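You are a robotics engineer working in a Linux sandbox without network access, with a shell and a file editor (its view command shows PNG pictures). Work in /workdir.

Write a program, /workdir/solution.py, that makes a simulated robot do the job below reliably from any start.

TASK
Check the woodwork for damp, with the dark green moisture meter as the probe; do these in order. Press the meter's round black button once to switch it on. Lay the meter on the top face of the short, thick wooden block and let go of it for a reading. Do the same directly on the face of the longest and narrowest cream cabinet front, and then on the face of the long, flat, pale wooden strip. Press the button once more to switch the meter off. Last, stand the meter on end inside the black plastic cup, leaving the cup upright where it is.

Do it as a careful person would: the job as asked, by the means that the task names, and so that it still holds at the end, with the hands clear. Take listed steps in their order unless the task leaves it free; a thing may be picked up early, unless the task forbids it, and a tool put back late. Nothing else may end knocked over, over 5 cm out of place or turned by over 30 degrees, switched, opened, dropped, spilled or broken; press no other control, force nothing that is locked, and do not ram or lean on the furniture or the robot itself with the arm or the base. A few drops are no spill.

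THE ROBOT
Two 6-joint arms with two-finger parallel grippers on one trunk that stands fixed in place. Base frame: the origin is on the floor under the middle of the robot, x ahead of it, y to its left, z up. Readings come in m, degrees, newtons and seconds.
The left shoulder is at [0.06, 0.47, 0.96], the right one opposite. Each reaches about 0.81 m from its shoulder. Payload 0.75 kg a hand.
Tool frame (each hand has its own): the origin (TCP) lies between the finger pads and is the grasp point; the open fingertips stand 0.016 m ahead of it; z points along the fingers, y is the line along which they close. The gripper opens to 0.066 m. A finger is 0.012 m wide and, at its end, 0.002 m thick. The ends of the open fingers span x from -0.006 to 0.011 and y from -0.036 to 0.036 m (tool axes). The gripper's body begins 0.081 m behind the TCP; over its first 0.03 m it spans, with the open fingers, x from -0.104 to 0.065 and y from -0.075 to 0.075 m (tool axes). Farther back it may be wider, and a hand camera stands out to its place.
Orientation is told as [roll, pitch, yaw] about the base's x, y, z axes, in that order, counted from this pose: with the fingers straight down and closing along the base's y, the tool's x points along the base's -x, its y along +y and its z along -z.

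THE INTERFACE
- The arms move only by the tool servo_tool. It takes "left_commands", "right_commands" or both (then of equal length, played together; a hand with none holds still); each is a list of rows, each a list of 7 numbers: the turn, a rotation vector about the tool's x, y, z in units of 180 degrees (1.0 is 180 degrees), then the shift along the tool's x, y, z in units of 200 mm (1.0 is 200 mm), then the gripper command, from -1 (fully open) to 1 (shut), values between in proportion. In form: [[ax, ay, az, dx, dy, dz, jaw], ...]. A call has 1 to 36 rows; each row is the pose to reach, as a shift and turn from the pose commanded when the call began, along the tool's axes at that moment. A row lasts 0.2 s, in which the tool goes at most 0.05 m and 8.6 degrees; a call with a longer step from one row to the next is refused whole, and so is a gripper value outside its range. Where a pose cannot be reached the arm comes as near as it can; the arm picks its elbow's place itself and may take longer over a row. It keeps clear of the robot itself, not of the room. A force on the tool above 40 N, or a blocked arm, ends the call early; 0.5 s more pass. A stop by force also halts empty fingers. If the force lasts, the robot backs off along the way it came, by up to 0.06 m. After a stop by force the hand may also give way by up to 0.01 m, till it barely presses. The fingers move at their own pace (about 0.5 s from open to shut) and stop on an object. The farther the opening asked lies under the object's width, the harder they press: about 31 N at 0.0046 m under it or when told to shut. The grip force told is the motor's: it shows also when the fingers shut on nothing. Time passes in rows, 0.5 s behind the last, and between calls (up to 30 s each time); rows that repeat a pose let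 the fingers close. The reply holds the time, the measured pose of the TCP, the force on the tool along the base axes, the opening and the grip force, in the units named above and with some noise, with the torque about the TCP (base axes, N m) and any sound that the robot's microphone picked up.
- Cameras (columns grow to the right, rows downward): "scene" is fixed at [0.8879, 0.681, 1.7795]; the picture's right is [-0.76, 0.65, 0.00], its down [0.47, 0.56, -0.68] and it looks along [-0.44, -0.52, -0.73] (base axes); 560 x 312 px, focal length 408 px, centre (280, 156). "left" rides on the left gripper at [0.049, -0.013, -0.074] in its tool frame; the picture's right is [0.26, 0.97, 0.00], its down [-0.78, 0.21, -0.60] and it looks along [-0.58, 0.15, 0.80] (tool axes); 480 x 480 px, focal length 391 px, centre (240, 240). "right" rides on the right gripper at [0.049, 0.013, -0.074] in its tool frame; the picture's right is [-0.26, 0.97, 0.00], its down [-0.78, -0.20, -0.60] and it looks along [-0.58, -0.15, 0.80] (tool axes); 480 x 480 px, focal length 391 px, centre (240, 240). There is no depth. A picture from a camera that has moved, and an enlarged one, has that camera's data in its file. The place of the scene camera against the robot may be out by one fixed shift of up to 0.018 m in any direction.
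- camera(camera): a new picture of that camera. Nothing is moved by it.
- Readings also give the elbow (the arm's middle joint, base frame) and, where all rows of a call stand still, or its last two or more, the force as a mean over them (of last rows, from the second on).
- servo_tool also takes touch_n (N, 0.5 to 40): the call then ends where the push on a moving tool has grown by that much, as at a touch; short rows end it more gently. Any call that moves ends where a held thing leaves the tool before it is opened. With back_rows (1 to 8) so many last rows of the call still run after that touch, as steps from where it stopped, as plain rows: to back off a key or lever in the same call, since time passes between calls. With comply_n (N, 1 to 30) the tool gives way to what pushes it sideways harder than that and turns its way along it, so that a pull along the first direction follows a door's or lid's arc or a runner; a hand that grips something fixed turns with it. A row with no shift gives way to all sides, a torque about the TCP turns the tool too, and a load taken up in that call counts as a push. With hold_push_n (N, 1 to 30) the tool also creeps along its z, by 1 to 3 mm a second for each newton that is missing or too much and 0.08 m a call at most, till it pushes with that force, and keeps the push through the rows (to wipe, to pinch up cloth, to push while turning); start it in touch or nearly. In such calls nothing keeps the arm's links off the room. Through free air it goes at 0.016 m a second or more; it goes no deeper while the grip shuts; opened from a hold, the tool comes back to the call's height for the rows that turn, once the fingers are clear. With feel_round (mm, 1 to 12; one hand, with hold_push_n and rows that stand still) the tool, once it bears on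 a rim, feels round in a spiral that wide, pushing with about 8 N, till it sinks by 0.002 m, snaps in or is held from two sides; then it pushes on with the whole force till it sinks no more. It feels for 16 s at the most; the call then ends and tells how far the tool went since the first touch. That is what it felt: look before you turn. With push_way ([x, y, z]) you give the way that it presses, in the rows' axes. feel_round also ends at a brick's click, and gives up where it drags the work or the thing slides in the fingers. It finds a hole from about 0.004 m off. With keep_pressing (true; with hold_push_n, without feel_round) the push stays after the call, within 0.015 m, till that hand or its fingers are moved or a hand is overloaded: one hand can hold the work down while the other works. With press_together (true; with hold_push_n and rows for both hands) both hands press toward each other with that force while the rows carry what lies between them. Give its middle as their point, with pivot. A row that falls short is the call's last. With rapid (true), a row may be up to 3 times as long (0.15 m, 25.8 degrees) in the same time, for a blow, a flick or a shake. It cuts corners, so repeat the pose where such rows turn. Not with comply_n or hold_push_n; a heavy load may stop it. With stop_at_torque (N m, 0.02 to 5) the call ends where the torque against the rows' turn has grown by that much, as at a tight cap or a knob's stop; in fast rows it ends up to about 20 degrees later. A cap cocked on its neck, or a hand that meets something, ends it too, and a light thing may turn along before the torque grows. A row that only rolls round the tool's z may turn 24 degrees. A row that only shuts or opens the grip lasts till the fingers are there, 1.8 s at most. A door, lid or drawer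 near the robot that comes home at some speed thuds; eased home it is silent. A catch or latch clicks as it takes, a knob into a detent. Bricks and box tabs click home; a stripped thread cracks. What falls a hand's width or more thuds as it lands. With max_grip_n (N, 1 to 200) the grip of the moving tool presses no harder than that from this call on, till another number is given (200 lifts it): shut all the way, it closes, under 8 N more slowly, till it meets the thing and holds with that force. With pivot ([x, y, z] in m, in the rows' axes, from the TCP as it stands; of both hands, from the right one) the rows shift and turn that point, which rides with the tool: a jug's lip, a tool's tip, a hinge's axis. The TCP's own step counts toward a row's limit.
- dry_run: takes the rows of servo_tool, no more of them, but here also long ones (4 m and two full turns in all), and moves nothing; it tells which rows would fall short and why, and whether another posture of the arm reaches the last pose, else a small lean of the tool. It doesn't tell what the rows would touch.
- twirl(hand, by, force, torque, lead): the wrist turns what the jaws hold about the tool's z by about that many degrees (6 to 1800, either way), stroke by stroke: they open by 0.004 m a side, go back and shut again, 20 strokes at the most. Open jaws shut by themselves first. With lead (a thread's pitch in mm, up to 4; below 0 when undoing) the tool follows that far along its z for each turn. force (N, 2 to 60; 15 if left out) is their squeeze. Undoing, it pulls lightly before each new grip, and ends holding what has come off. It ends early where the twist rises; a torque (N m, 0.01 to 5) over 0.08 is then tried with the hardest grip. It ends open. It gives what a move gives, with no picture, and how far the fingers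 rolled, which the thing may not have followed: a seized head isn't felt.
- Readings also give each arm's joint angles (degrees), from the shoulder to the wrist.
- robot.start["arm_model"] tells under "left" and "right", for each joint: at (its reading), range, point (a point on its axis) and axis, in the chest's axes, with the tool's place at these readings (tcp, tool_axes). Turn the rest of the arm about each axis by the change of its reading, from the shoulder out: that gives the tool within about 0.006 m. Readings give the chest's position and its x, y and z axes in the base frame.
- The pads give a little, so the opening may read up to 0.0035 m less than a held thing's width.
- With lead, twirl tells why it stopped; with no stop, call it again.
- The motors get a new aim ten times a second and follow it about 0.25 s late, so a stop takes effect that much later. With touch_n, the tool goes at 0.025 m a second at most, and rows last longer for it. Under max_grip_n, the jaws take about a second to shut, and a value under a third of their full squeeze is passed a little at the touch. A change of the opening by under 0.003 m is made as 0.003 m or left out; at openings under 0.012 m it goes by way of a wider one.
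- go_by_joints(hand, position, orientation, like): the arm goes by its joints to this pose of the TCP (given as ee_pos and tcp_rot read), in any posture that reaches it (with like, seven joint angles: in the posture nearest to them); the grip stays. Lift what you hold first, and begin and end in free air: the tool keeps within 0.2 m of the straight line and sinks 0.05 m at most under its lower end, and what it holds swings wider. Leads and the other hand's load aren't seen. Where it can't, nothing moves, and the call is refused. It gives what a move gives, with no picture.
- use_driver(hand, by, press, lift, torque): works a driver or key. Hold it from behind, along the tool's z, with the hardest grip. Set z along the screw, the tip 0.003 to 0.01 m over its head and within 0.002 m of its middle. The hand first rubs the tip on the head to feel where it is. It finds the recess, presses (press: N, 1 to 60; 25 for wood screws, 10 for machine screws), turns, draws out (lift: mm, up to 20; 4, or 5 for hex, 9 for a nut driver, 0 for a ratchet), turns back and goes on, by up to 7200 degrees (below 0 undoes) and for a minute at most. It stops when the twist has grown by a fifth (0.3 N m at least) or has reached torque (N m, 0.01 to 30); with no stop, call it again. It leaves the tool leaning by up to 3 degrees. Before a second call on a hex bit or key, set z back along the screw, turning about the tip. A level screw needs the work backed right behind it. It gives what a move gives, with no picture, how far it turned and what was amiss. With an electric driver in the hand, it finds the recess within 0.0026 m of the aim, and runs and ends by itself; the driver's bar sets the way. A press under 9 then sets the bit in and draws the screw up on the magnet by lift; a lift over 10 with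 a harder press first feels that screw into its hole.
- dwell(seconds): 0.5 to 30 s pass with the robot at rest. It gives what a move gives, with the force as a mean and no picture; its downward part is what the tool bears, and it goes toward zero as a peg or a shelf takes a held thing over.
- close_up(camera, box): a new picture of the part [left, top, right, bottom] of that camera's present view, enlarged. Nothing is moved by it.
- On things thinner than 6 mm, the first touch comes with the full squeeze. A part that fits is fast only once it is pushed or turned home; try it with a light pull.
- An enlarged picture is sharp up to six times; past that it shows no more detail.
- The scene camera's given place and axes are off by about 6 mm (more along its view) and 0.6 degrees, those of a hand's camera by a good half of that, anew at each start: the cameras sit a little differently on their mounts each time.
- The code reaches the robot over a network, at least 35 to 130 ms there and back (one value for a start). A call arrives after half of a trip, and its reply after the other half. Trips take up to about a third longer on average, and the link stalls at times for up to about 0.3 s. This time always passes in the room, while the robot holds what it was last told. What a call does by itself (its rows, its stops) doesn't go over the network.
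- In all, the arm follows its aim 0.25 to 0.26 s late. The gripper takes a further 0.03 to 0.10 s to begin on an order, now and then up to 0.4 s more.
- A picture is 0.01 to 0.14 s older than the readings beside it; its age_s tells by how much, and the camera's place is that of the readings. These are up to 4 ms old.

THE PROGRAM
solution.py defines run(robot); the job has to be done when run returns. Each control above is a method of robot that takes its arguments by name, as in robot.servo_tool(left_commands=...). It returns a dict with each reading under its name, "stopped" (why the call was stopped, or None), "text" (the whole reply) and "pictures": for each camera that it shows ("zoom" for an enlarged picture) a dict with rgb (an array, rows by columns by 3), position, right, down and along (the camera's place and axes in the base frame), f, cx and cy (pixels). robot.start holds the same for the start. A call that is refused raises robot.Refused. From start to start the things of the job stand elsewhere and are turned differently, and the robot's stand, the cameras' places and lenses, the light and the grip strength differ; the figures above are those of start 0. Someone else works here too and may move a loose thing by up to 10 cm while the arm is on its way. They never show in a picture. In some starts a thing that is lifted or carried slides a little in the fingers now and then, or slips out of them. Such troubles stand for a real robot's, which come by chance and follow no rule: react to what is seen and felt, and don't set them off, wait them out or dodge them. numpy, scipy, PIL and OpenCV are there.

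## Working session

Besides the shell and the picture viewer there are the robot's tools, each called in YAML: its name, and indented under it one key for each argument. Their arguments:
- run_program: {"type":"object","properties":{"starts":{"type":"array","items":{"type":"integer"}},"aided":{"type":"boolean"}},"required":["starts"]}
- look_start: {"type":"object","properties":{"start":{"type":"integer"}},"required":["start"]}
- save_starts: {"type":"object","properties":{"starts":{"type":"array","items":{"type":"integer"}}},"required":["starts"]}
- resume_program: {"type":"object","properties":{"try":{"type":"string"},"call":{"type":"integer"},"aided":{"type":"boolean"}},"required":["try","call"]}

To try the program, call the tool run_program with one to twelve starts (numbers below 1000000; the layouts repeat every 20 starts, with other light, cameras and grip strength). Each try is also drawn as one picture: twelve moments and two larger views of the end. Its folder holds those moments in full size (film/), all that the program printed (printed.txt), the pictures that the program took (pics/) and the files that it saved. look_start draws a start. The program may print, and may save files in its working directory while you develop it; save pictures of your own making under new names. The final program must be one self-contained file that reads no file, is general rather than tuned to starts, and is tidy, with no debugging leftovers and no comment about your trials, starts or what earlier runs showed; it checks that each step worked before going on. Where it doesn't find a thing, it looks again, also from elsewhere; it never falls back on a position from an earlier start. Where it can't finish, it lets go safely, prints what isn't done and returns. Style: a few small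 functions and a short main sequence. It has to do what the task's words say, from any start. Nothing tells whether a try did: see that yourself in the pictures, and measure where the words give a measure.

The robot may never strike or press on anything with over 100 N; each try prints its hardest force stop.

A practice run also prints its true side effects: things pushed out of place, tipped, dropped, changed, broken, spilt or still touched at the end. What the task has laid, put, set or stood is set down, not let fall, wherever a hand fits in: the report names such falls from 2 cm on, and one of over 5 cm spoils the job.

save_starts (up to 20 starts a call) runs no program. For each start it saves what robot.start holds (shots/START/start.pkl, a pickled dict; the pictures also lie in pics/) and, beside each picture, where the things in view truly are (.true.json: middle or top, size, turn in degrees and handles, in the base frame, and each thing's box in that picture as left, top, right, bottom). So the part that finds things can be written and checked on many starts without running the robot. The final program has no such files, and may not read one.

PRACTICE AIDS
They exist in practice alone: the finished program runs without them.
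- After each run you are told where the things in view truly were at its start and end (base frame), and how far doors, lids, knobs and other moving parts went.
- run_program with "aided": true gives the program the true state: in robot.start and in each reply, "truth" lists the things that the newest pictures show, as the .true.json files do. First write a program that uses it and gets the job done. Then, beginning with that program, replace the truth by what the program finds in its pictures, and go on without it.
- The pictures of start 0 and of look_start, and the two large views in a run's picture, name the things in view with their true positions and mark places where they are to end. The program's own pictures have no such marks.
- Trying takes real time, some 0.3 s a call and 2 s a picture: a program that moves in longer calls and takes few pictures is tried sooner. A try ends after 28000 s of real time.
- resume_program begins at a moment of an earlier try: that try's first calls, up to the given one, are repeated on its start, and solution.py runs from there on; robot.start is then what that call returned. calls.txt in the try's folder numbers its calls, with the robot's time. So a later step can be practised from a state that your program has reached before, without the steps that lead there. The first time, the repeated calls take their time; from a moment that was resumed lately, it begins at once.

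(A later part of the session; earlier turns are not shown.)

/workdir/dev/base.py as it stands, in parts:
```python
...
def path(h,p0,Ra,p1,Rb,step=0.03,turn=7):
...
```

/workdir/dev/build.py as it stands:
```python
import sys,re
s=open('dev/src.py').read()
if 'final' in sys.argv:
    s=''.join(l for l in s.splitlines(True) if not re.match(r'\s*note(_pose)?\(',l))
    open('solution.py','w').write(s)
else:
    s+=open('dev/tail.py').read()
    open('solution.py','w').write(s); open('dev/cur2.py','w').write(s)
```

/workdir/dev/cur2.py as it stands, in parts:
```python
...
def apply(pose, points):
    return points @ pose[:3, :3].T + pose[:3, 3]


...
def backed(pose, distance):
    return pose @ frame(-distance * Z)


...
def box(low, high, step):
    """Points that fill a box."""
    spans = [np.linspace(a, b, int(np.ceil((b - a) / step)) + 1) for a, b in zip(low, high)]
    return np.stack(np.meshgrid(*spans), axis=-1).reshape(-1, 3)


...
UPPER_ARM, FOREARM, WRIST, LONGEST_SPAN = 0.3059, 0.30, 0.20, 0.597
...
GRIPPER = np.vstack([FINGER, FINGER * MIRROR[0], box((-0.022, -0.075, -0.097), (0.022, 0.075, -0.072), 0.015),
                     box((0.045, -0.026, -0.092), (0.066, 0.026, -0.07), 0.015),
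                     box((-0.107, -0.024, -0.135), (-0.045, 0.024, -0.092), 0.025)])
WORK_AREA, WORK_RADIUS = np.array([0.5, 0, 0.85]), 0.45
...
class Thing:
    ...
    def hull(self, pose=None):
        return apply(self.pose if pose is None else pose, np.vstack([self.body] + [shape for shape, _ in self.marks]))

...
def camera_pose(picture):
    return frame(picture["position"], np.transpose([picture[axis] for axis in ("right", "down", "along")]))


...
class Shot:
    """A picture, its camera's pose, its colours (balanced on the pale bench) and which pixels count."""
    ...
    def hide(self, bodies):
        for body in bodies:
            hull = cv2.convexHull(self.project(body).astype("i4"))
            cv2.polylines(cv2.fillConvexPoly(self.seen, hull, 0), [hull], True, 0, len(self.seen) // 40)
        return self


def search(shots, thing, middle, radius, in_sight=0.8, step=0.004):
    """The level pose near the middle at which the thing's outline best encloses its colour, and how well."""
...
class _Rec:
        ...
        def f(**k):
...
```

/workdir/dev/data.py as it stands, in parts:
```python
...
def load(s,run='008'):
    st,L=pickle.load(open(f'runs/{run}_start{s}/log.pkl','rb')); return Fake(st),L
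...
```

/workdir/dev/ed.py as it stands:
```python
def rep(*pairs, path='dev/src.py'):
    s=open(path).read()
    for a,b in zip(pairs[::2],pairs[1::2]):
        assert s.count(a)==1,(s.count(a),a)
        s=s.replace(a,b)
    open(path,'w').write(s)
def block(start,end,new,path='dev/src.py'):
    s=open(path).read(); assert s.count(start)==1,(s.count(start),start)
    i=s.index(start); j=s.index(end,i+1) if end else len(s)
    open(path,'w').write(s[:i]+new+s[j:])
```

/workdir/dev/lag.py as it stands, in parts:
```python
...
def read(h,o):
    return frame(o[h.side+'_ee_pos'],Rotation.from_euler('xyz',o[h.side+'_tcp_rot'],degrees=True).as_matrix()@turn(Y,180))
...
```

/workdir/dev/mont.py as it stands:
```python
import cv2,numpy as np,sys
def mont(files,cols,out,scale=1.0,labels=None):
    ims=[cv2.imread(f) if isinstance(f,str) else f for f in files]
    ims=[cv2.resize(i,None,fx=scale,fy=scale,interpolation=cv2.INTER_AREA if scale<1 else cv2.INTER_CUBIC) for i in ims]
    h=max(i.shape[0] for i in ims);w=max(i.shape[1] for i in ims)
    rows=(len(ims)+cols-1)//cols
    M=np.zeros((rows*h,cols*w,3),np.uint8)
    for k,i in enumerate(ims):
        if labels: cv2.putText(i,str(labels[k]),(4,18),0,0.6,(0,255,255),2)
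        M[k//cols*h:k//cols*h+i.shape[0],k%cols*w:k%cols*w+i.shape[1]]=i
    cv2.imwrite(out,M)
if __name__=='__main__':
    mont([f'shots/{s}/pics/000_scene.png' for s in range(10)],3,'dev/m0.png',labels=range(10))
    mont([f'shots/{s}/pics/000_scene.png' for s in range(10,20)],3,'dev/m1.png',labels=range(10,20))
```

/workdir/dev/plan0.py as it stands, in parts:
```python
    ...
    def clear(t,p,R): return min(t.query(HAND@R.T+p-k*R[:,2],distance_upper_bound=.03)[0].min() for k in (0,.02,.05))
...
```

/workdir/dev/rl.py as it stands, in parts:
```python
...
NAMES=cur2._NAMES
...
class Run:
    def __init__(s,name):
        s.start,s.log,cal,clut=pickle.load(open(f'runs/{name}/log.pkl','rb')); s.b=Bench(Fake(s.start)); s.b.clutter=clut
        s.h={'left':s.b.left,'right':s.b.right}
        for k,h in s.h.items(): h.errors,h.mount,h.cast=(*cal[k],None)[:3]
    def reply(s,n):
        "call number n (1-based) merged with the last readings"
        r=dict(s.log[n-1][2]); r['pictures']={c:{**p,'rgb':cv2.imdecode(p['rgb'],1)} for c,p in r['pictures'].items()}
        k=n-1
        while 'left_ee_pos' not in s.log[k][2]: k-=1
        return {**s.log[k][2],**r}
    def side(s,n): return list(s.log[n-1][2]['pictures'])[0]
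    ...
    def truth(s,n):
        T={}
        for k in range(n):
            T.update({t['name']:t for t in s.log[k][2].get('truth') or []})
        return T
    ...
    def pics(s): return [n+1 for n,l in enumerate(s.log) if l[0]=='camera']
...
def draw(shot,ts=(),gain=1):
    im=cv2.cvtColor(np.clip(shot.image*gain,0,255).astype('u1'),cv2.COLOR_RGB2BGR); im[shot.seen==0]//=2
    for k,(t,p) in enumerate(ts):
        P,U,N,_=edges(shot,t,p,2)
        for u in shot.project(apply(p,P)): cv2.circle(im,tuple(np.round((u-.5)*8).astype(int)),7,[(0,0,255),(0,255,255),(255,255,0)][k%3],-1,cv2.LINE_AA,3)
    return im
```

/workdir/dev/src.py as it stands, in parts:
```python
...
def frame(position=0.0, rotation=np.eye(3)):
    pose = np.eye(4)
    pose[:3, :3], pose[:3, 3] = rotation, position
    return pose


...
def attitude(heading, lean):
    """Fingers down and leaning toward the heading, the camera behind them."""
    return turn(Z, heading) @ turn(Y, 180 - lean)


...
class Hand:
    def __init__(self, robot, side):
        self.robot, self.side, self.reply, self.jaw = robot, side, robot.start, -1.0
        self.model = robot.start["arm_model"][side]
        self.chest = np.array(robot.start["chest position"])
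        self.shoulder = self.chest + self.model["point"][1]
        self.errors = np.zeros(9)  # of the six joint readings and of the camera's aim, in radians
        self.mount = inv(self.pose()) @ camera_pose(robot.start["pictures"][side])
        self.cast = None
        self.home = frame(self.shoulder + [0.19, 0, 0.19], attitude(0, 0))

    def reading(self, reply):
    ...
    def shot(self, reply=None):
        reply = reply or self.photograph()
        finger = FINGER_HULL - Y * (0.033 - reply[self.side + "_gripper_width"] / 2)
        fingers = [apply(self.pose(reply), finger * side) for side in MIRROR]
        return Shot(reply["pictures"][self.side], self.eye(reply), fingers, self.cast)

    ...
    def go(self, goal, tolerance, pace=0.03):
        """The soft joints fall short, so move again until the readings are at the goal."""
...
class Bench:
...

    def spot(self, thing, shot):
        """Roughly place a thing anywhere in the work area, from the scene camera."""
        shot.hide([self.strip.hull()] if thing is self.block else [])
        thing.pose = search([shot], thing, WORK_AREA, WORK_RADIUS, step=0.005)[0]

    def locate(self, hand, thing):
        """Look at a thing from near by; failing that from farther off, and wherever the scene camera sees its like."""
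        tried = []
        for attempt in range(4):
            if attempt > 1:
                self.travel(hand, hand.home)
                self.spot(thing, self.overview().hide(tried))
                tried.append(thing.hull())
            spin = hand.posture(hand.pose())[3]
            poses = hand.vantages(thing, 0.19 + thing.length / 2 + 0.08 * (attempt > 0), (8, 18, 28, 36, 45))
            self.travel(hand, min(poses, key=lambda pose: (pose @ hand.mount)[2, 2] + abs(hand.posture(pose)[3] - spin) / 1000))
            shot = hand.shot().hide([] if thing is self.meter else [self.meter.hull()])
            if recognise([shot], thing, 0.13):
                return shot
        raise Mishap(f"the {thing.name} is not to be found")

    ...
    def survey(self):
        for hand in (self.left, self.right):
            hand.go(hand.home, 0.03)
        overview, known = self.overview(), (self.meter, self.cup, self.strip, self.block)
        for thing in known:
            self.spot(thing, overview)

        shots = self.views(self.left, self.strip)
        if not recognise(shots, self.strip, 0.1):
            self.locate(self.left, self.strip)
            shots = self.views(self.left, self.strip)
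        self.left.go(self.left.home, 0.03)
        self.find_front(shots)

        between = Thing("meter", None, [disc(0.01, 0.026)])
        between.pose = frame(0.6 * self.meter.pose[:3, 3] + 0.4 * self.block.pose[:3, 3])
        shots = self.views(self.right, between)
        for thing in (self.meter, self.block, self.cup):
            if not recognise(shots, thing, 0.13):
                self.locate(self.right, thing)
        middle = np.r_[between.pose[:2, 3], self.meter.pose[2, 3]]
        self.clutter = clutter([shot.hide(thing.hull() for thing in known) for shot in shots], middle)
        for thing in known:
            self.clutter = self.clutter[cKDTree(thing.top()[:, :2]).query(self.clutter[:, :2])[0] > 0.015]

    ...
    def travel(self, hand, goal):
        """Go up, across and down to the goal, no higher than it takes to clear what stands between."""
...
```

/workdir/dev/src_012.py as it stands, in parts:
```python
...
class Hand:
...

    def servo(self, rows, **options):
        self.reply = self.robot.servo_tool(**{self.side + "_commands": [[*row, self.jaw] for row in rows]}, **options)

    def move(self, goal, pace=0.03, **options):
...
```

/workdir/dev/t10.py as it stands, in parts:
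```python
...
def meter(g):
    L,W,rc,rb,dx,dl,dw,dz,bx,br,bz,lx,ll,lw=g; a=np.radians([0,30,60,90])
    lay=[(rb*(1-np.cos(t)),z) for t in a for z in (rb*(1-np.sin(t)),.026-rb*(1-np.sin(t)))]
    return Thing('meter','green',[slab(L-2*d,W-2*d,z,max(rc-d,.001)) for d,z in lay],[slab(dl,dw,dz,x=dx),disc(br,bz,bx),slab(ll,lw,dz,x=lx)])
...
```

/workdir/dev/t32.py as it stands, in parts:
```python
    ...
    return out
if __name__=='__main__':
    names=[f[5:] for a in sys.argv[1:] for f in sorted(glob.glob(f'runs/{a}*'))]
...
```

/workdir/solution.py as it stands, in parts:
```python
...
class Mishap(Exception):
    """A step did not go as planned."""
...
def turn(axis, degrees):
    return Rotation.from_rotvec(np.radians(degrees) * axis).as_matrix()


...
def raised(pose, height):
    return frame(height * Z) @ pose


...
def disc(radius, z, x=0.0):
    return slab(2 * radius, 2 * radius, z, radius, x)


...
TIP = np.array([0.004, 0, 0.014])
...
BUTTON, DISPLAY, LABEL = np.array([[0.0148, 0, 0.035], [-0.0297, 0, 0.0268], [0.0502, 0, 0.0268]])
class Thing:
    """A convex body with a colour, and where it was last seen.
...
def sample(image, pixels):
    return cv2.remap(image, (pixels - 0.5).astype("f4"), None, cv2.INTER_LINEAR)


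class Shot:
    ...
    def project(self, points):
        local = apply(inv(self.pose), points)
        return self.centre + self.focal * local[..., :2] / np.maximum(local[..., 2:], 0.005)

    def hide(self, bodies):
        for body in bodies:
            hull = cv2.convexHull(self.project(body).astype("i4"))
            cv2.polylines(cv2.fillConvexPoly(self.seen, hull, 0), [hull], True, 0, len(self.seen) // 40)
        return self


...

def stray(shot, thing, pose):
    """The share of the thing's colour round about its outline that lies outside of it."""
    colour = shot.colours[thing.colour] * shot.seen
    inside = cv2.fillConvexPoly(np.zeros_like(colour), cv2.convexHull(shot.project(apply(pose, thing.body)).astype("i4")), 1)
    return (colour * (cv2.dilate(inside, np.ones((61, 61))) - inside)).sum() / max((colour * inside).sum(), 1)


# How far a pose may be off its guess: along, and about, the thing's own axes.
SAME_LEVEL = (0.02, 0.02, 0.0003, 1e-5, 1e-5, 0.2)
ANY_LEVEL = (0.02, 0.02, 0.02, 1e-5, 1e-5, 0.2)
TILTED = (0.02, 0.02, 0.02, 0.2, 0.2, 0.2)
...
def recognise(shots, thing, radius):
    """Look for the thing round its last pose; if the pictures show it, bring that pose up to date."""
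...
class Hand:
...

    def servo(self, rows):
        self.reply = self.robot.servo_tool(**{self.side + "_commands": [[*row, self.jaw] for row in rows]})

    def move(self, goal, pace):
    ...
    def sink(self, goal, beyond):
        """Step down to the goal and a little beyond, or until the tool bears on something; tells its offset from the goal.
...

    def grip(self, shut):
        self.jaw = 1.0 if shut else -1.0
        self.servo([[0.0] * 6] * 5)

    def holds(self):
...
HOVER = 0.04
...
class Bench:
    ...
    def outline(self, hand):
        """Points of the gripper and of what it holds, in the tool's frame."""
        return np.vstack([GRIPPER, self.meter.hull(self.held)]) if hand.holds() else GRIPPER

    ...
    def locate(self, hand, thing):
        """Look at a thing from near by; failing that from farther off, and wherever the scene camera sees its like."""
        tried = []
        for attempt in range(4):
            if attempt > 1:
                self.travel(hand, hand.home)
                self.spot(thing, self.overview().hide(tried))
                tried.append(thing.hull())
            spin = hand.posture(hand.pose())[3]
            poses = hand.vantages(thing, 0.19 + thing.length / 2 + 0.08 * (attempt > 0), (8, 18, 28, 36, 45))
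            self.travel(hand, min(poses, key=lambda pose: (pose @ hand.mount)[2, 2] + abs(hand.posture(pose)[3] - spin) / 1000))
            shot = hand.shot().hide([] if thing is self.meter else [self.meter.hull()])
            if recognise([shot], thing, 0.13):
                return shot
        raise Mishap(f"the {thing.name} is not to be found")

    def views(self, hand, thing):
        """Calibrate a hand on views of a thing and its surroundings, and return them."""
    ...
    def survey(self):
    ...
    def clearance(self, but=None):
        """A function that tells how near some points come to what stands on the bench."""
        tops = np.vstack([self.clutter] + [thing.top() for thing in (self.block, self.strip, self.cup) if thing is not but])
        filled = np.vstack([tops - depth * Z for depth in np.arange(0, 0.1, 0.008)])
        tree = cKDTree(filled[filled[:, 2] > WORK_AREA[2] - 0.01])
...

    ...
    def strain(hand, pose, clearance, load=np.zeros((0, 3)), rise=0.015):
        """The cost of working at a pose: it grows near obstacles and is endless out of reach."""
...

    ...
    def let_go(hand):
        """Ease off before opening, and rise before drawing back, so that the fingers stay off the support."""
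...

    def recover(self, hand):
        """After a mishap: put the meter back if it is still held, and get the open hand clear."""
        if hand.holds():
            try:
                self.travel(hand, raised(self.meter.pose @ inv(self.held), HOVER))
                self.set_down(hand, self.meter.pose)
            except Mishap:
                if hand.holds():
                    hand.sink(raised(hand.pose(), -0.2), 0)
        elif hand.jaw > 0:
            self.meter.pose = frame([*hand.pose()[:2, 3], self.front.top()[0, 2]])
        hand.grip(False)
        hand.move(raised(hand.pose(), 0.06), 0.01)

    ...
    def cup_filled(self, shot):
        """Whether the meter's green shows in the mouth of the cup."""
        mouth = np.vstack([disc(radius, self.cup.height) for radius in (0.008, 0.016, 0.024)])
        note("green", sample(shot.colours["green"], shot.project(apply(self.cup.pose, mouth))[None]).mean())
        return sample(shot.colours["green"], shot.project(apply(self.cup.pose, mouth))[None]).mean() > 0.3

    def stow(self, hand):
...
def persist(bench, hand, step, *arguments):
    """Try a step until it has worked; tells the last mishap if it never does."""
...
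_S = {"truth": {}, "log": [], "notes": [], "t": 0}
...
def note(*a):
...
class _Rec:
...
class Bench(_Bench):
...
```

View /workdir/dev/o.png

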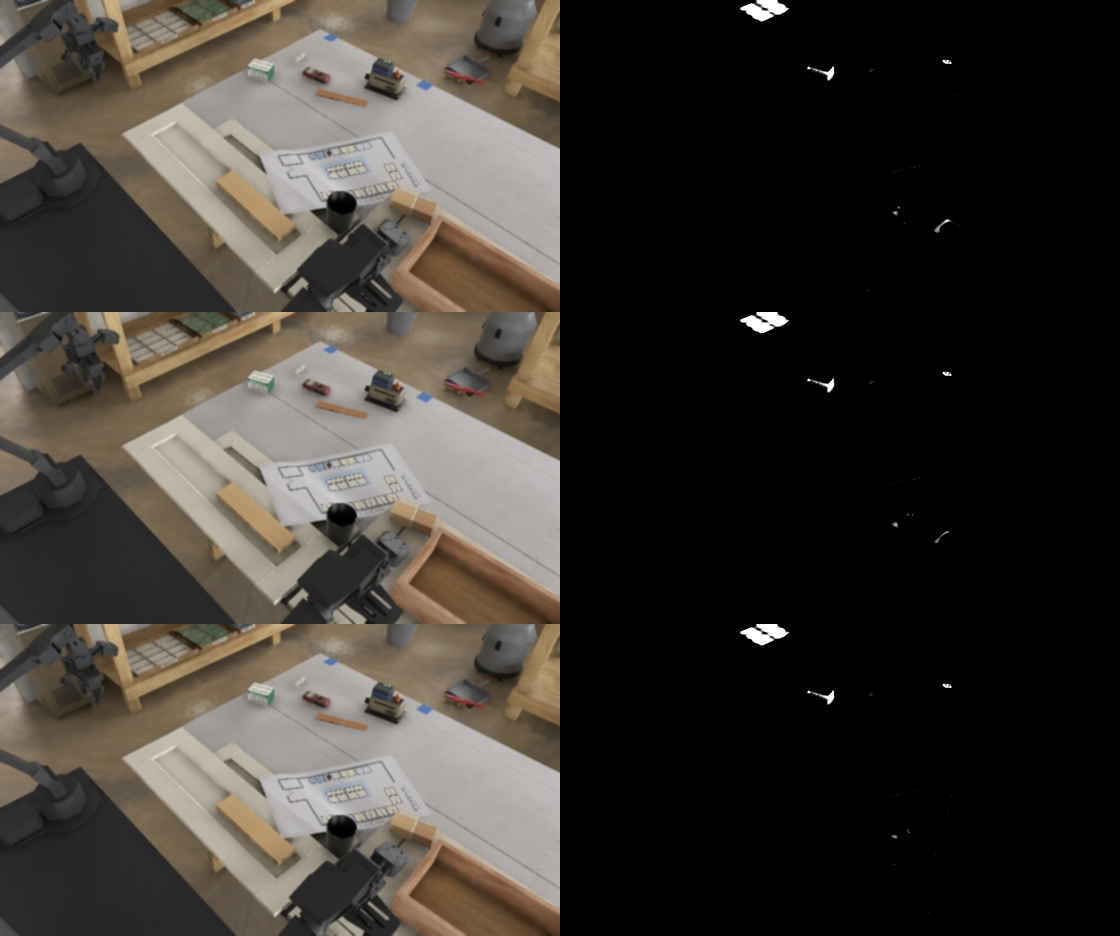

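```bash
cd /workdir; cat > dev/t36.py <<'E'
import sys; sys.path.insert(0,'dev')
from rl import *
import os
from multiprocessing import Pool
CUBE=box((-1,-1,-1),(1,1,1),2)
def limbs(h,r,rad):
    pose=h.pose(r)
    j=[h.shoulder,r[h.side+'_elbow'],backed(pose,WRIST)[:3,3],backed(pose,.1)[:3,3]]
    return [apply(pose,GRIPPER)]+[np.vstack([a+rad*CUBE,b+rad*CUBE]) for a,b in zip(j,j[1:])]
def job(nm):
    cv2.setNumThreads(1)
    try: r=Run(nm)
    except Exception as e: return None
    if 'truth' not in r.start: return None
    for h in r.h.values(): h.errors=np.zeros(9)
    n=[p for p in r.pics() if r.side(p)=='scene'][0]
    reps=[r.start,r.reply(n)]
    mk=lambda rep,rad:Shot(rep['pictures']['scene'],camera_pose(rep['pictures']['scene']),sum([limbs(h,rep,rad)[:1 if not rad else 9] for h in r.h.values()],[]))
    T=r.truth(60); out={}
    for mode,shots in dict(home=[mk(reps[1],0)],both=[mk(x,0) for x in reps],masked=[mk(x,.03) for x in reps]).items():
        res=[]
        for t in (r.b.meter,r.b.cup,r.b.strip,r.b.block):
            if t is r.b.block: [s.hide([r.b.strip.hull()]) for s in shots]
            t.pose,sc=search(shots,t,WORK_AREA,WORK_RADIUS,step=0.005)
            res.append((round(1000*norm(t.pose[:2,3]-T[NAMES[t.name]]['centre'][:2])),round(float(sc),2)))
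        out[mode]=res
    if nm[-3:] in ('162','160','161','163'):
        cv2.imwrite(f'dev/m_{nm[-3:]}.png',np.hstack([draw(mk(x,.03)) for x in reps]))
    return nm,out
if __name__=='__main__':
    names=[f[5:] for f in sorted(glob.glob('runs/02[1-5]*')) if os.path.exists(f+'/log.pkl')]
    R=[x for x in Pool(2).map(job,names) if x]
    for mode in ('home','both','masked'):
        A=np.array([o[mode] for _,o in R]); print(mode,len(A),'max err',A[:,:,0].max(0),'min score',A[:,:,1].min(0),'p10',np.percentile(A[:,:,1],10,axis=0))
        for nm,o in R:
            if max(e for e,_ in o[mode])>45: print('  ',nm,o[mode])
    cv2.imwrite('dev/o.png',np.vstack([cv2.imread(f'dev/m_{k}.png') for k in (160,161,162,163)]))
E
time python3 dev/t36.py
```

```text
home 60 max err [172.  54.  31.  30.] min score [-0.03  0.43  0.47  0.32] p10 [0.556 0.459 0.599 0.45 ]
   021_start103 [(2, 0.6), (54, 0.54), (20, 0.66), (7, 0.48)]
   021_start115 [(30, 0.62), (54, 0.52), (31, 0.75), (24, 0.58)]
   024_start153 [(12, 0.61), (51, 0.45), (24, 0.74), (9, 0.63)]
   025_start162 [(172, -0.03), (19, 0.59), (3, 0.81), (14, 0.55)]
both 60 max err [34. 54. 31. 30.] min score [0.41 0.44 0.49 0.33] p10 [0.589 0.47  0.619 0.46 ]
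   021_start103 [(2, 0.63), (54, 0.56), (20, 0.69), (7, 0.51)]
   021_start115 [(25, 0.65), (54, 0.53), (31, 0.78), (24, 0.6)]
   024_start153 [(12, 0.62), (51, 0.47), (24, 0.76), (9, 0.65)]
masked 60 max err [34. 54. 31. 30.] min score [0.41 0.44 0.49 0.33] p10 [0.589 0.47  0.619 0.46 ]
   021_start103 [(2, 0.63), (54, 0.56), (20, 0.69), (7, 0.51)]
   021_start115 [(25, 0.65), (54, 0.53), (31, 0.78), (24, 0.6)]
   024_start153 [(12, 0.62), (51, 0.47), (24, 0.76), (9, 0.65)]
real	2m45.838s
user	5m7.383s
sys	0m1.685s
```

View /workdir/dev/o.png

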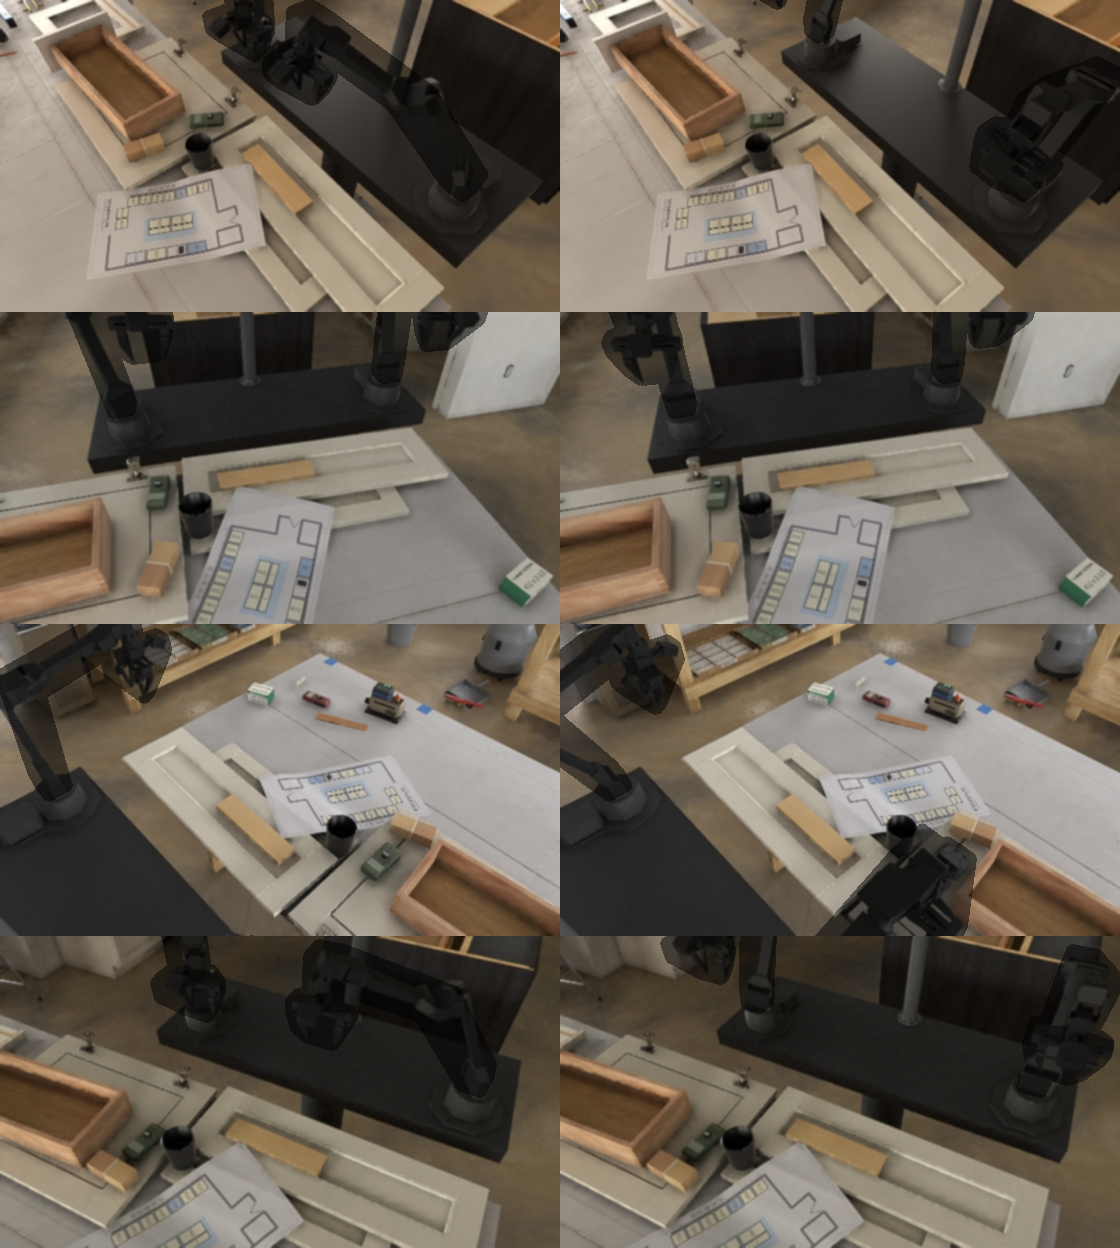

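```bash
cd /workdir; cp dev/src.py dev/src_025.py; cat dev/ed.py; cat > dev/e8.py <<'E'
import sys; sys.path.insert(0,'dev')
from ed import *
rep('''        self.home = frame(self.shoulder + [0.19, 0, 0.19], attitude(0, 0))
''','''        self.outset, self.home = self.pose(), frame(self.shoulder + [0.19, 0, 0.19], attitude(0, 0))
''')
rep('''    def spot(self, thing, shot):
        """Roughly place a thing anywhere in the work area, from the scene camera."""
        shot.hide([self.strip.hull()] if thing is self.block else [])
        thing.pose = search([shot], thing, WORK_AREA, WORK_RADIUS, step=0.005)[0]
''','''    def overviews(self, *hands):
        """Two looks from the scene camera, with the hands in different places: in either they may hide a thing."""
        for hand in hands:
            self.travel(hand, hand.outset)
        first = self.overview()
        for hand in hands:
            self.travel(hand, hand.home)
        return first, self.overview()

    def spot(self, thing, shots, ruled_out=()):
        """Roughly place a thing anywhere in the work area."""
        hidden = [*ruled_out, self.strip.hull()] if thing is self.block else ruled_out
        thing.pose = search([shot.hide(hidden) for shot in shots], thing, WORK_AREA, WORK_RADIUS, step=0.005)[0]
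''')
rep('''                self.travel(hand, hand.home)
                self.spot(thing, self.overview().hide(tried))
''','''                self.spot(thing, self.overviews(hand), tried)
''')
rep('''        for hand in (self.left, self.right):
            hand.go(hand.home, 0.03)
        overview, known = self.overview(), (self.meter, self.cup, self.strip, self.block)
        for thing in known:
            self.spot(thing, overview)
''','''        shots, known = self.overviews(self.left, self.right), (self.meter, self.cup, self.strip, self.block)
        for thing in known:
            self.spot(thing, shots)
''')
E
python3 dev/e8.py; python3 dev/build.py; python3 - <<'E'
import pickle,glob,numpy as np
L=[];R=[]
for f in sorted(glob.glob('runs/02[1-5]*/log.pkl')):
    s=pickle.load(open(f,'rb'))[0]; L.append(s['left_ee_pos']+s['left_tcp_rot']); R.append(s['right_ee_pos']+s['right_tcp_rot'])
np.set_printoptions(suppress=True,linewidth=200)
print(np.min(L,0),np.max(L,0)); print(np.min(R,0),np.max(R,0))
print(np.unique(np.round(np.c_[np.array(L)[:,:3],np.array(R)[:,:3]],2),axis=0))
E
```

```text
def rep(*pairs, path='dev/src.py'):
    s=open(path).read()
    for a,b in zip(pairs[::2],pairs[1::2]):
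        assert s.count(a)==1,(s.count(a),a)
        s=s.replace(a,b)
    open(path,'w').write(s)
def block(start,end,new,path='dev/src.py'):
    s=open(path).read(); assert s.count(start)==1,(s.count(start),start)
    i=s.index(start); j=s.index(end,i+1) if end else len(s)
    open(path,'w').write(s[:i]+new+s[j:])
[ 0.2748  0.0396  1.1158 -0.1     0.2    -0.1   ] [0.3972 0.471  1.1585 0.8    0.7    0.1   ]
[ 0.1831 -0.7084  1.1153 -0.6     0.2    -0.1   ] [ 0.3947 -0.1325  1.2055  1.3     0.8     0.2   ]
[[ 0.27  0.09  1.12  0.3  -0.2   1.12]
 [ 0.28  0.06  1.12  0.29 -0.21  1.12]
 [ 0.28  0.06  1.12  0.29 -0.2   1.12]
 [ 0.28  0.06  1.12  0.31 -0.28  1.12]
 [ 0.28  0.06  1.12  0.31 -0.17  1.12]
 [ 0.28  0.06  1.12  0.33 -0.26  1.12]
 [ 0.28  0.07  1.12  0.29 -0.21  1.12]
 [ 0.28  0.07  1.12  0.32 -0.27  1.12]
 [ 0.28  0.07  1.12  0.32 -0.16  1.12]
 [ 0.28  0.08  1.12  0.29 -0.21  1.12]
 [ 0.28  0.08  1.12  0.29 -0.2   1.14]
 [ 0.28  0.08  1.12  0.3  -0.19  1.12]
 [ 0.28  0.08  1.12  0.31 -0.18  1.12]
 [ 0.28  0.08  1.12  0.31 -0.17  1.12]
 [ 0.29  0.04  1.12  0.26 -0.13  1.12]
 [ 0.29  0.04  1.12  0.3  -0.18  1.12]
 [ 0.29  0.04  1.12  0.31 -0.28  1.12]
 [ 0.29  0.04  1.12  0.31 -0.17  1.12]
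 [ 0.29  0.04  1.12  0.32 -0.26  1.12]
 [ 0.29  0.05  1.12  0.29 -0.2   1.12]
 [ 0.29  0.05  1.12  0.3  -0.19  1.12]
 [ 0.29  0.05  1.12  0.3  -0.18  1.12]
 [ 0.29  0.05  1.12  0.31 -0.17  1.12]
 [ 0.29  0.05  1.12  0.33 -0.26  1.12]
 [ 0.29  0.06  1.12  0.3  -0.2   1.12]
 [ 0.3   0.47  1.16  0.24 -0.34  1.19]
 [ 0.3   0.47  1.16  0.25 -0.33  1.21]
 [ 0.3   0.47  1.16  0.26 -0.14  1.15]
 [ 0.3   0.47  1.16  0.29 -0.3   1.19]
 [ 0.3   0.47  1.16  0.3  -0.19  1.15]
 [ 0.3   0.47  1.16  0.31 -0.29  1.15]
 [ 0.3   0.47  1.16  0.32 -0.28  1.17]
 [ 0.4   0.47  1.12  0.18 -0.71  1.12]
 [ 0.4   0.47  1.12  0.3  -0.3   1.12]
 [ 0.4   0.47  1.12  0.3  -0.2   1.12]
 [ 0.4   0.47  1.12  0.31 -0.37  1.12]
 [ 0.4   0.47  1.12  0.31 -0.28  1.12]
 [ 0.4   0.47  1.12  0.32 -0.27  1.12]
 [ 0.4   0.47  1.12  0.33 -0.33  1.12]
 [ 0.4   0.47  1.12  0.33 -0.31  1.12]
 [ 0.4   0.47  1.12  0.33 -0.26  1.12]
 [ 0.4   0.47  1.12  0.34 -0.34  1.12]
 [ 0.4   0.47  1.12  0.34 -0.29  1.12]
 [ 0.4   0.47  1.12  0.35 -0.3   1.12]
 [ 0.4   0.47  1.12  0.35 -0.28  1.12]
 [ 0.4   0.47  1.12  0.36 -0.3   1.12]
 [ 0.4   0.47  1.12  0.37 -0.38  1.12]
 [ 0.4   0.47  1.12  0.39 -0.41  1.12]
 [ 0.4   0.47  1.12  0.39 -0.39  1.12]
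 [ 0.4   0.47  1.14  0.3  -0.29  1.14]
 [ 0.4   0.47  1.14  0.31 -0.28  1.14]
 [ 0.4   0.47  1.14  0.38 -0.44  1.14]]
```

```bash
cd /workdir; cat > dev/t37.py <<'E'
import sys; sys.path.insert(0,'dev')
from rl import *
import os,re
tot=0
for f in sorted(glob.glob('runs/01[6-9]*')+glob.glob('runs/02[0-9]*')):
    if not os.path.exists(f+'/log.pkl'): continue
    tot+=1
    N=open(f+'/notes.txt').read().splitlines(); step=''
    hits=[]
    for l in N:
        if '==' in l: step=l.split('== ')[1]
        if 'slipped' in l: hits.append((int(l[1:].split()[0]),step))
    if not hits: continue
    r=Run(f[5:])
    for n,step in hits:
        k=n
        while 'right_ee_pos' not in r.log[k-1][2]: k-=1
        side='left' if 'left_commands' in r.log[k-1][1] else 'right'
        if r.log[k-1][0]=='dwell': side='left' if 'panel' in step or 'strip' in step else 'right'
        g=k
        while not (r.log[g-1][0]=='servo_tool' and side+'_commands' in r.log[g-1][1] and r.log[g-1][1][side+'_commands'][0][-1]<0): g-=1
        p=np.array(r.log[k-1][2][side+'_ee_pos']); p0=np.array(r.log[g][2][side+'_ee_pos'])
        a=r.truth(min(n+8,len(r.log))).get('moisture meter',{})
        print(f[5:],n,step[-14:],side[0],'at',p.round(3),'moved',round(norm(p-p0),3),'t',round(r.log[k-1][2]['t']-r.log[g][2]['t'],1),'->',a.get('centre'),a.get('tilt'))
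print(tot)
E
python3 dev/t37.py
```

```text
018_start67 79 g on the block r at [ 0.467 -0.229  0.976] moved 0.095 t 2.7 -> [0.46, -0.228, 0.871] 0
018_start77 260 ter in the cup r at [ 0.465 -0.041  0.978] moved 0.097 t 2.7 -> [0.466, -0.001, 0.882] 0
020_start89 129 g on the block r at [ 0.453 -0.252  0.926] moved 0.044 t 2.8 -> [0.457, -0.256, 0.871] 0
021_start107 151 g on its panel l at [0.308 0.016 0.923] moved 0.039 t 2.9 -> [0.311, 0.021, 0.871] 0
022_start124 249 ter in the cup r at [ 0.42  -0.044  0.989] moved 0.104 t 2.8 -> [0.421, -0.004, 0.882] 0
022_start132 114  cabinet front r at [ 0.727 -0.321  0.991] moved 0.069 t 2.1 -> [0.732, -0.331, 0.909] 0
023_start133 247 ter in the cup r at [ 0.417 -0.043  0.985] moved 0.097 t 3.2 -> [0.417, -0.011, 0.882] 0
023_start138 250 ter in the cup r at [ 0.418 -0.044  0.993] moved 0.106 t 2.8 -> [0.416, -0.044, 0.882] 0
023_start138 274 ter in the cup r at [ 0.413 -0.088  0.988] moved 0.099 t 2.6 -> [0.409, -0.044, 0.882] 0
024_start142 78 g on the block r at [ 0.554 -0.342  0.924] moved 0.04 t 2.3 -> [0.579, -0.352, 0.871] 0
024_start145 187 g on the strip l at [0.466 0.127 0.944] moved 0.196 t 5.5 -> [0.443, 0.179, 0.882] 0
025_start165 250 ter in the cup r at [ 0.465 -0.046  0.971] moved 0.078 t 2.4 -> [0.459, 0.003, 0.882] 0
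025_start167 125  cabinet front r at [ 0.451 -0.131  1.003] moved 0.238 t 7.1 -> [0.431, -0.118, 0.878] 171
025_start171 156 g on its panel l at [0.318 0.012 0.905] moved 0.02 t 1.9 -> [0.317, 0.01, 0.871] 0
93
```

```bash
cd /workdir; cat > dev/e9.py <<'E'
import sys; sys.path.insert(0,'dev')
from ed import *
block('def stray(','\n\n# How far','''def stray(shot, thing, pose):
    """The share of the thing's colour that shows where it should not: round about its outline and on its dark marks."""
    colour = shot.colours[thing.colour] * shot.seen
    inside = np.zeros_like(colour)
    for shape, fill in [(thing.body, 1)] + [(shape, 0) for shape, shade in thing.marks if shade < 0]:
        cv2.fillConvexPoly(inside, cv2.convexHull(shot.project(apply(pose, shape)).astype("i4")), fill)
    return (colour * (cv2.dilate(inside, np.ones((61, 61))) - inside)).sum() / max((colour * inside).sum(), 1)
''')
rep('''    def hide(self, bodies):
''','''    def share(self, colour, points):
        return sample(self.colours[colour], self.project(points)[None]).mean()

    def hide(self, bodies):
''')
rep('''        note("green", sample(shot.colours["green"], shot.project(apply(self.cup.pose, mouth))[None]).mean())
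        return sample(shot.colours["green"], shot.project(apply(self.cup.pose, mouth))[None]).mean() > 0.3
''','''        note("green", shot.share("green", apply(self.cup.pose, mouth)))
        return shot.share("green", apply(self.cup.pose, mouth)) > 0.3
''')
rep('''    def servo(self, rows):
        self.reply = self.robot.servo_tool(**{self.side + "_commands": [[*row, self.jaw] for row in rows]})
''','''    def servo(self, rows, **options):
        self.reply = self.robot.servo_tool(**{self.side + "_commands": [[*row, self.jaw] for row in rows]}, **options)
''')
rep('''    def grip(self, shut):
        self.jaw = 1.0 if shut else -1.0
        self.servo([[0.0] * 6] * 5)
''','''    def grip(self, shut, force=200):
        self.jaw = 1.0 if shut else -1.0
        self.servo([[0.0] * 6] * 5, max_grip_n=force)
''')
rep('''            if recognise([shot], thing, 0.13):
                return shot
        raise''','''            if recognise([shot], thing, 0.13):
                return shot
            if thing is self.meter and self.face_down(shot):
                self.turn_over(hand)
        raise''')
rep('''    def recover(self, hand):
''','''    def face_down(self, shot):
        """Whether the meter shows its plain back, as it may after a fall; if so, its pose is that of its outline."""
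        back = Thing("meter", "green", [self.meter.body])
        back.pose = self.meter.pose
        if not recognise([shot], back, 0.13):
            return False
        self.meter.pose = back.pose
        note("back", [shot.share("green", apply(back.pose, disc(0.007, 0.03, side * BUTTON[0]))) for side in (-1, 1)])
        return all(shot.share("green", apply(back.pose, disc(0.007, 0.03, side * BUTTON[0]))) > 0.5 for side in (-1, 1))

    def turn_over(self, hand):
        """Pinch one end of the meter so lightly that it can swivel, and swing it over the other end."""
        around, swings = self.clearance(), []
        for end, heading, lean in itertools.product((0, 180), (0, 180), (0, 15, 30)):
            start = self.meter.pose @ frame(0, turn(Z, end))
            arc = [start @ frame([0.064 - 0.109 * np.cos(angle), 0, 0.009 + 0.093 * np.sin(angle)], attitude(heading, lean)) @ frame(-TIP)
                   for angle in np.radians(range(0, 181, 15))]
            place = start @ frame(0.128 * X)
            cost = sum(self.strain(hand, pose, around, apply(place, self.meter.body)) for pose in arc[::3])
            swings.append((cost + 0.1 * lean, arc, place))
        cost, arc, place = min(swings, key=lambda swing: swing[0])
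        note("swing", round(cost, 1), self.meter.pose[:3, 3].round(3), place[:3, 3].round(3))
        if cost == np.inf:
            raise Mishap("the meter lies face down out of reach")
        self.travel(hand, raised(arc[0], HOVER))
        hand.sink(arc[0], -0.002)
        hand.grip(True, 4)
        self.held = inv(hand.pose()) @ self.meter.pose
        for pose in arc[1:-1]:
            hand.go(pose, 0.008, 0.008)
        hand.sink(arc[-1], 0)
        self.meter.pose = place
        self.let_go(hand)

    def recover(self, hand):
''')
E
python3 dev/e9.py; cat > dev/exp9.py <<'E'


def run(robot):
    import types
    rec = _Rec(robot)
    b = Bench(rec)
    try:
        b.survey()
        for k in range(2):
            if k: 
                note("==", "to rail"); print("rail", persist(b, b.right, b.lay, b.right, b.front, b.on_frame))
            b.locate(b.right, b.meter)
            note("==", "flip")
            try: b.turn_over(b.right)
            except Mishap as e: note("MISHAP", str(e)); b.recover(b.right)
            rec.camera(camera="right"); rec.camera(camera="scene")
            m = _S["truth"]["moisture meter"]; print("flipped", m["centre"], m["tilt"], b.meter.pose[:3, 3].round(3))
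            note("==", "back")
            print(persist(b, b.right, b.locate, b.right, b.meter).__class__)
            m = _S["truth"]["moisture meter"]; print("back", m["centre"], m["tilt"], b.meter.pose[:3, 3].round(3))
    finally:
        open("notes.txt", "w").write("\n".join(_S["notes"]) + "\n")
        _pk.dump((robot.start, _S["log"], {h.side: (h.errors, h.mount, h.cast) for h in (b.left, b.right)}, b.clutter), open("log.pkl", "wb"))
E
python3 dev/build.py; cat dev/exp9.py >> solution.py; python3 - <<'E'
import sys; sys.path.insert(0,'dev')
from rl import *
r=Run('025_start167'); b=r.b
for n in (130,133,141,144,152,155,161,181):
    b.meter.pose=frame([.44,-.13,.858]); s=r.shot(n); cur2._S['notes'].clear()
    print(n,recognise([s],b.meter,.13),b.face_down(s),[x[7:50] for x in cur2._S['notes'] if 'rec' not in x])
E
```

```text
130 False True ['    meter q 0.14 at [ 0.436 -0.119  0.871] ', '    meter q 0.28 at [ 0.435 -0.118  0.878] ', '    meter q 0.62 at [ 0.434 -0.115  0.871] ', '    meter q 0.77 at [ 0.433 -0.121  0.886] ', 'back [np.float32(1.0), np.float32(1.0)]']
133 False True ['    meter q 0.24 at [ 0.434 -0.116  0.871] ', '    meter q 0.36 at [ 0.434 -0.118  0.878] ', '    meter q 0.74 at [ 0.435 -0.116  0.871] ', 'back [np.float32(0.99743414), np.float32(1.']
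141 False True ['    meter q 0.16 at [ 0.436 -0.116  0.871] ', '    meter q 0.33 at [ 0.435 -0.118  0.877] ', '    meter q 0.64 at [ 0.436 -0.116  0.871] ', '    meter q 0.76 at [ 0.435 -0.118  0.877] ', 'back [np.float32(1.0), np.float32(1.0)]']
144 False True ['    meter q 0.21 at [ 0.436 -0.118  0.871] ', '    meter q 0.33 at [ 0.435 -0.118  0.874] ', '    meter q 0.72 at [ 0.435 -0.117  0.871] ', 'back [np.float32(1.0), np.float32(1.0)]']
152 False True ['    meter q 0.17 at [ 0.435 -0.116  0.871] ', '    meter q 0.28 at [ 0.434 -0.118  0.877] ', '    meter q 0.68 at [ 0.435 -0.116  0.871] ', 'back [np.float32(1.0), np.float32(1.0)]']
155 False True ['    meter q 0.19 at [ 0.436 -0.117  0.871] ', '    meter q 0.32 at [ 0.435 -0.118  0.876] ', '    meter q 0.63 at [ 0.436 -0.117  0.871] ', '    meter q 0.87 at [ 0.435 -0.118  0.878] ', 'back [np.float32(1.0), np.float32(1.0)]']
161 False True ['    meter q 0.25 at [ 0.436 -0.114  0.871] ', '    meter q 0.31 at [ 0.431 -0.122  0.889] ', '    meter q 0.81 at [ 0.435 -0.114  0.871] ', 'back [np.float32(1.0), np.float32(1.0)]']
181 False True ['    meter q 0.25 at [ 0.436 -0.117  0.871] ', '    meter q 0.31 at [ 0.43  -0.121  0.89 ] ', '    meter q 0.81 at [ 0.436 -0.114  0.871] ', 'back [np.float32(1.0), np.float32(0.9999848']
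```

run_program:
  starts: [162,167,161]
  aided: true

```text
start 162: the program crashed; ended at 374 s after 219 calls; force stops 0; side effects: none; picture: runs/026_start162/film.png
truly, at the start (base frame, m): moisture meter button middle [0.598, -0.352, 0.889], slid to -0.0 (shut 0.0, open 0.004); moisture meter middle [0.584, -0.352, 0.871], turned 89.0 degrees; glued corner block middle [0.731, -0.353, 0.877], turned -73.0 degrees; narrow cabinet front middle [0.405, 0.128, 0.848], turned 88.0 degrees; maple stile middle [0.418, -0.02, 0.859], turned 89.0 degrees; black plastic cup middle [0.555, -0.229, 0.887], turned 90.0 degrees; left hinge arm middle [0.32, -0.77, 0.89], turned to -0.0 degrees (shut 0.0, open 80.0); right hinge arm middle [0.316, -0.389, 0.89], turned to -0.0 degrees (shut 0.0, open 80.0); plain cabinet front middle [0.526, -0.605, 0.829], turned 89.0 degrees
truly, at the end (base frame, m): glued corner block middle [0.731, -0.353, 0.877], turned -73.0 degrees; narrow cabinet front middle [0.405, 0.128, 0.848], turned 88.0 degrees; maple stile middle [0.418, -0.02, 0.859], turned 89.0 degrees; black plastic cup middle [0.555, -0.229, 0.887], turned 90.0 degrees; kitchen plan middle [0.724, -0.102, 0.83], its own corners [[0.872, -0.341, 0.82], [1.005, -0.095, 0.82], [0.576, 0.137, 0.847], [0.449, -0.109, 0.859]], 100% lying open; short cabinet front middle [0.471, 0.042, 0.829], turned 89.0 degrees; hinged cabinet front middle [0.553, -0.585, 0.85], turned 91.0 degrees
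truly, parts that move: moisture meter button slides from 0 (shut) to 4 (open) mm: -0 at the start, -0 to -0 on the way, -0 at the end; left hinge arm turns from 0 (shut) to 80 (open) degrees: -0 at the start, -0 to -0 on the way, -0 at the end; right hinge arm turns from 0 (shut) to 80 (open) degrees: -0 at the start, -0 to -0 on the way, -0 at the end
flipped [0.423, -0.35, 0.918] 90 [ 0.455 -0.349  0.86 ]
[98 172s] MISHAP the meter is not to be found
[122 212s] MISHAP the meter is not to be found
[147 253s] MISHAP the meter is not to be found
[171 293s] MISHAP the meter is not to be found
[195 334s] MISHAP the meter is not to be found
[219 374s] MISHAP the meter is not to be found
<class 'str'>
Traceback (most recent call last):
  File "solution.py", line 1027, in run
    m = _S["truth"]["moisture meter"]; print("back", m["centre"], m["tilt"], b.meter.pose[:3, 3].round(3))
        ~~~~~~~~~~~^^^^^^^^^^^^^^^^^^
KeyError: 'moisture meter'

start 167: the program crashed; ended at 461 s after 271 calls; force stops 0; side effects: none; picture: runs/026_start167/film.png
truly, at the start (base frame, m): moisture meter button middle [0.465, -0.211, 0.889], slid to -0.0 (shut 0.0, open 0.004); moisture meter middle [0.466, -0.225, 0.871], turned -176.0 degrees; glued corner block middle [0.646, -0.255, 0.877], turned 87.0 degrees; narrow cabinet front middle [0.405, 0.228, 0.848], turned 88.0 degrees; maple stile middle [0.418, 0.08, 0.859], turned 89.0 degrees; black plastic cup middle [0.555, -0.129, 0.887], turned 90.0 degrees; right hinge arm middle [0.316, -0.289, 0.89], turned to -0.0 degrees (shut 0.0, open 80.0); short cabinet front middle [0.471, 0.142, 0.829], turned 89.0 degrees
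truly, at the end (base frame, m): moisture meter middle [0.344, -0.396, 0.878], turned -101.0 degrees; glued corner block middle [0.646, -0.255, 0.877], turned 87.0 degrees; narrow cabinet front middle [0.405, 0.228, 0.848], turned 88.0 degrees; maple stile middle [0.418, 0.081, 0.859], turned 89.0 degrees; black plastic cup middle [0.555, -0.129, 0.887], turned 90.0 degrees; right hinge arm middle [0.316, -0.289, 0.89], turned to -0.0 degrees (shut 0.0, open 80.0); hinged cabinet front middle [0.553, -0.485, 0.85], turned 91.0 degrees; left hinge arm middle [0.32, -0.67, 0.89], turned to -0.0 degrees (shut 0.0, open 80.0); cabinet drawer box middle [0.618, -0.641, 0.907], turned 94.0 degrees
truly, parts that move: moisture meter button slides from 0 (shut) to 4 (open) mm: -0 at the start, -0 to 2 on the way, 1 at the end; right hinge arm turns from 0 (shut) to 80 (open) degrees: -0 at the start, -0 to -0 on the way, -0 at the end; left hinge arm turns from 0 (shut) to 80 (open) degrees: -0 at the start, -0 to -0 on the way, -0 at the end
flipped [0.452, -0.082, 0.881] 177 [ 0.457 -0.098  0.858]
[160 279s] MISHAP the meter is not to be found
[170 302s] MISHAP the meter slipped from the fingers
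[193 337s] MISHAP the meter is not to be found
[232 402s] MISHAP the meter lies face down out of reach
[237 410s] MISHAP the meter lies face down out of reach
[242 418s] MISHAP the meter lies face down out of reach
<class 'str'>
back [0.344, -0.396, 0.878] 171 [ 0.348 -0.397  0.864]
[244 421s] MISHAP the meter lies face down out of reach
[249 428s] MISHAP the meter lies face down out of reach
[254 436s] MISHAP the meter lies face down out of reach
[259 443s] MISHAP the meter lies face down out of reach
[264 450s] MISHAP the meter lies face down out of reach
[269 459s] MISHAP the meter lies face down out of reach
rail the meter lies face down out of reach
Traceback (most recent call last):
  File "solution.py", line 1019, in run
    b.locate(b.right, b.meter)
    ~~~~~~~~^^^^^^^^^^^^^^^^^^
  File "solution.py", line 616, in locate
    self.turn_over(hand)
    ~~~~~~~~~~~~~~^^^^^^
  File "solution.py", line 789, in turn_over
    raise Mishap("the meter lies face down out of reach")
<run_path>.Mishap: the meter lies face down out of reach

start 161: the program ran to its end; ended at 524 s after 320 calls; force stops 1, the hardest at 46 N; side effects: none; picture: runs/026_start161/film.png
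truly, at the start (base frame, m): moisture meter button middle [0.409, -0.375, 0.889], slid to -0.0 (shut 0.0, open 0.004); moisture meter middle [0.423, -0.377, 0.871], turned -97.0 degrees; glued corner block middle [0.681, -0.377, 0.877], turned -21.0 degrees; narrow cabinet front middle [0.405, 0.078, 0.848], turned 88.0 degrees; maple stile middle [0.418, -0.069, 0.859], turned 89.0 degrees; black plastic cup middle [0.555, -0.278, 0.887], turned 90.0 degrees; right hinge arm middle [0.317, -0.439, 0.89], turned to -0.0 degrees (shut 0.0, open 80.0)
truly, at the end (base frame, m): moisture meter button middle [0.369, -0.066, 0.897], slid to -0.0 (shut 0.0, open 0.004); moisture meter middle [0.368, -0.079, 0.879], turned 160.0 degrees; glued corner block middle [0.686, -0.372, 0.877], turned -28.0 degrees; narrow cabinet front middle [0.405, 0.078, 0.848], turned 88.0 degrees; maple stile middle [0.42, -0.067, 0.859], turned 89.0 degrees; black plastic cup middle [0.555, -0.278, 0.887], turned 90.0 degrees; short cabinet front middle [0.471, -0.008, 0.829], turned 89.0 degrees; right hinge arm middle [0.317, -0.439, 0.89], turned to -0.0 degrees (shut 0.0, open 80.0)
truly, parts that move: moisture meter button slides from 0 (shut) to 4 (open) mm: -0 at the start, -0 to 4 on the way, -0 at the end; right hinge arm turns from 0 (shut) to 80 (open) degrees: -0 at the start, -0 to -0 on the way, -0 at the end
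flipped [0.598, -0.402, 0.878] 173 [ 0.553 -0.393  0.86 ]
[94 172s] MISHAP the meter slipped from the fingers
[108 200s] MISHAP the meter slipped from the fingers
<class '<run_path>.Shot'>
back [0.447, -0.328, 0.871] 0 [ 0.448 -0.329  0.86 ]
rail None
flipped [0.3, -0.163, 0.918] 90 [ 0.303 -0.134  0.857]
[229 387s] MISHAP the arm was stopped on its way
<class '<run_path>.Shot'>
back [0.368, -0.079, 0.879] 10 [ 0.367 -0.082  0.868]
```

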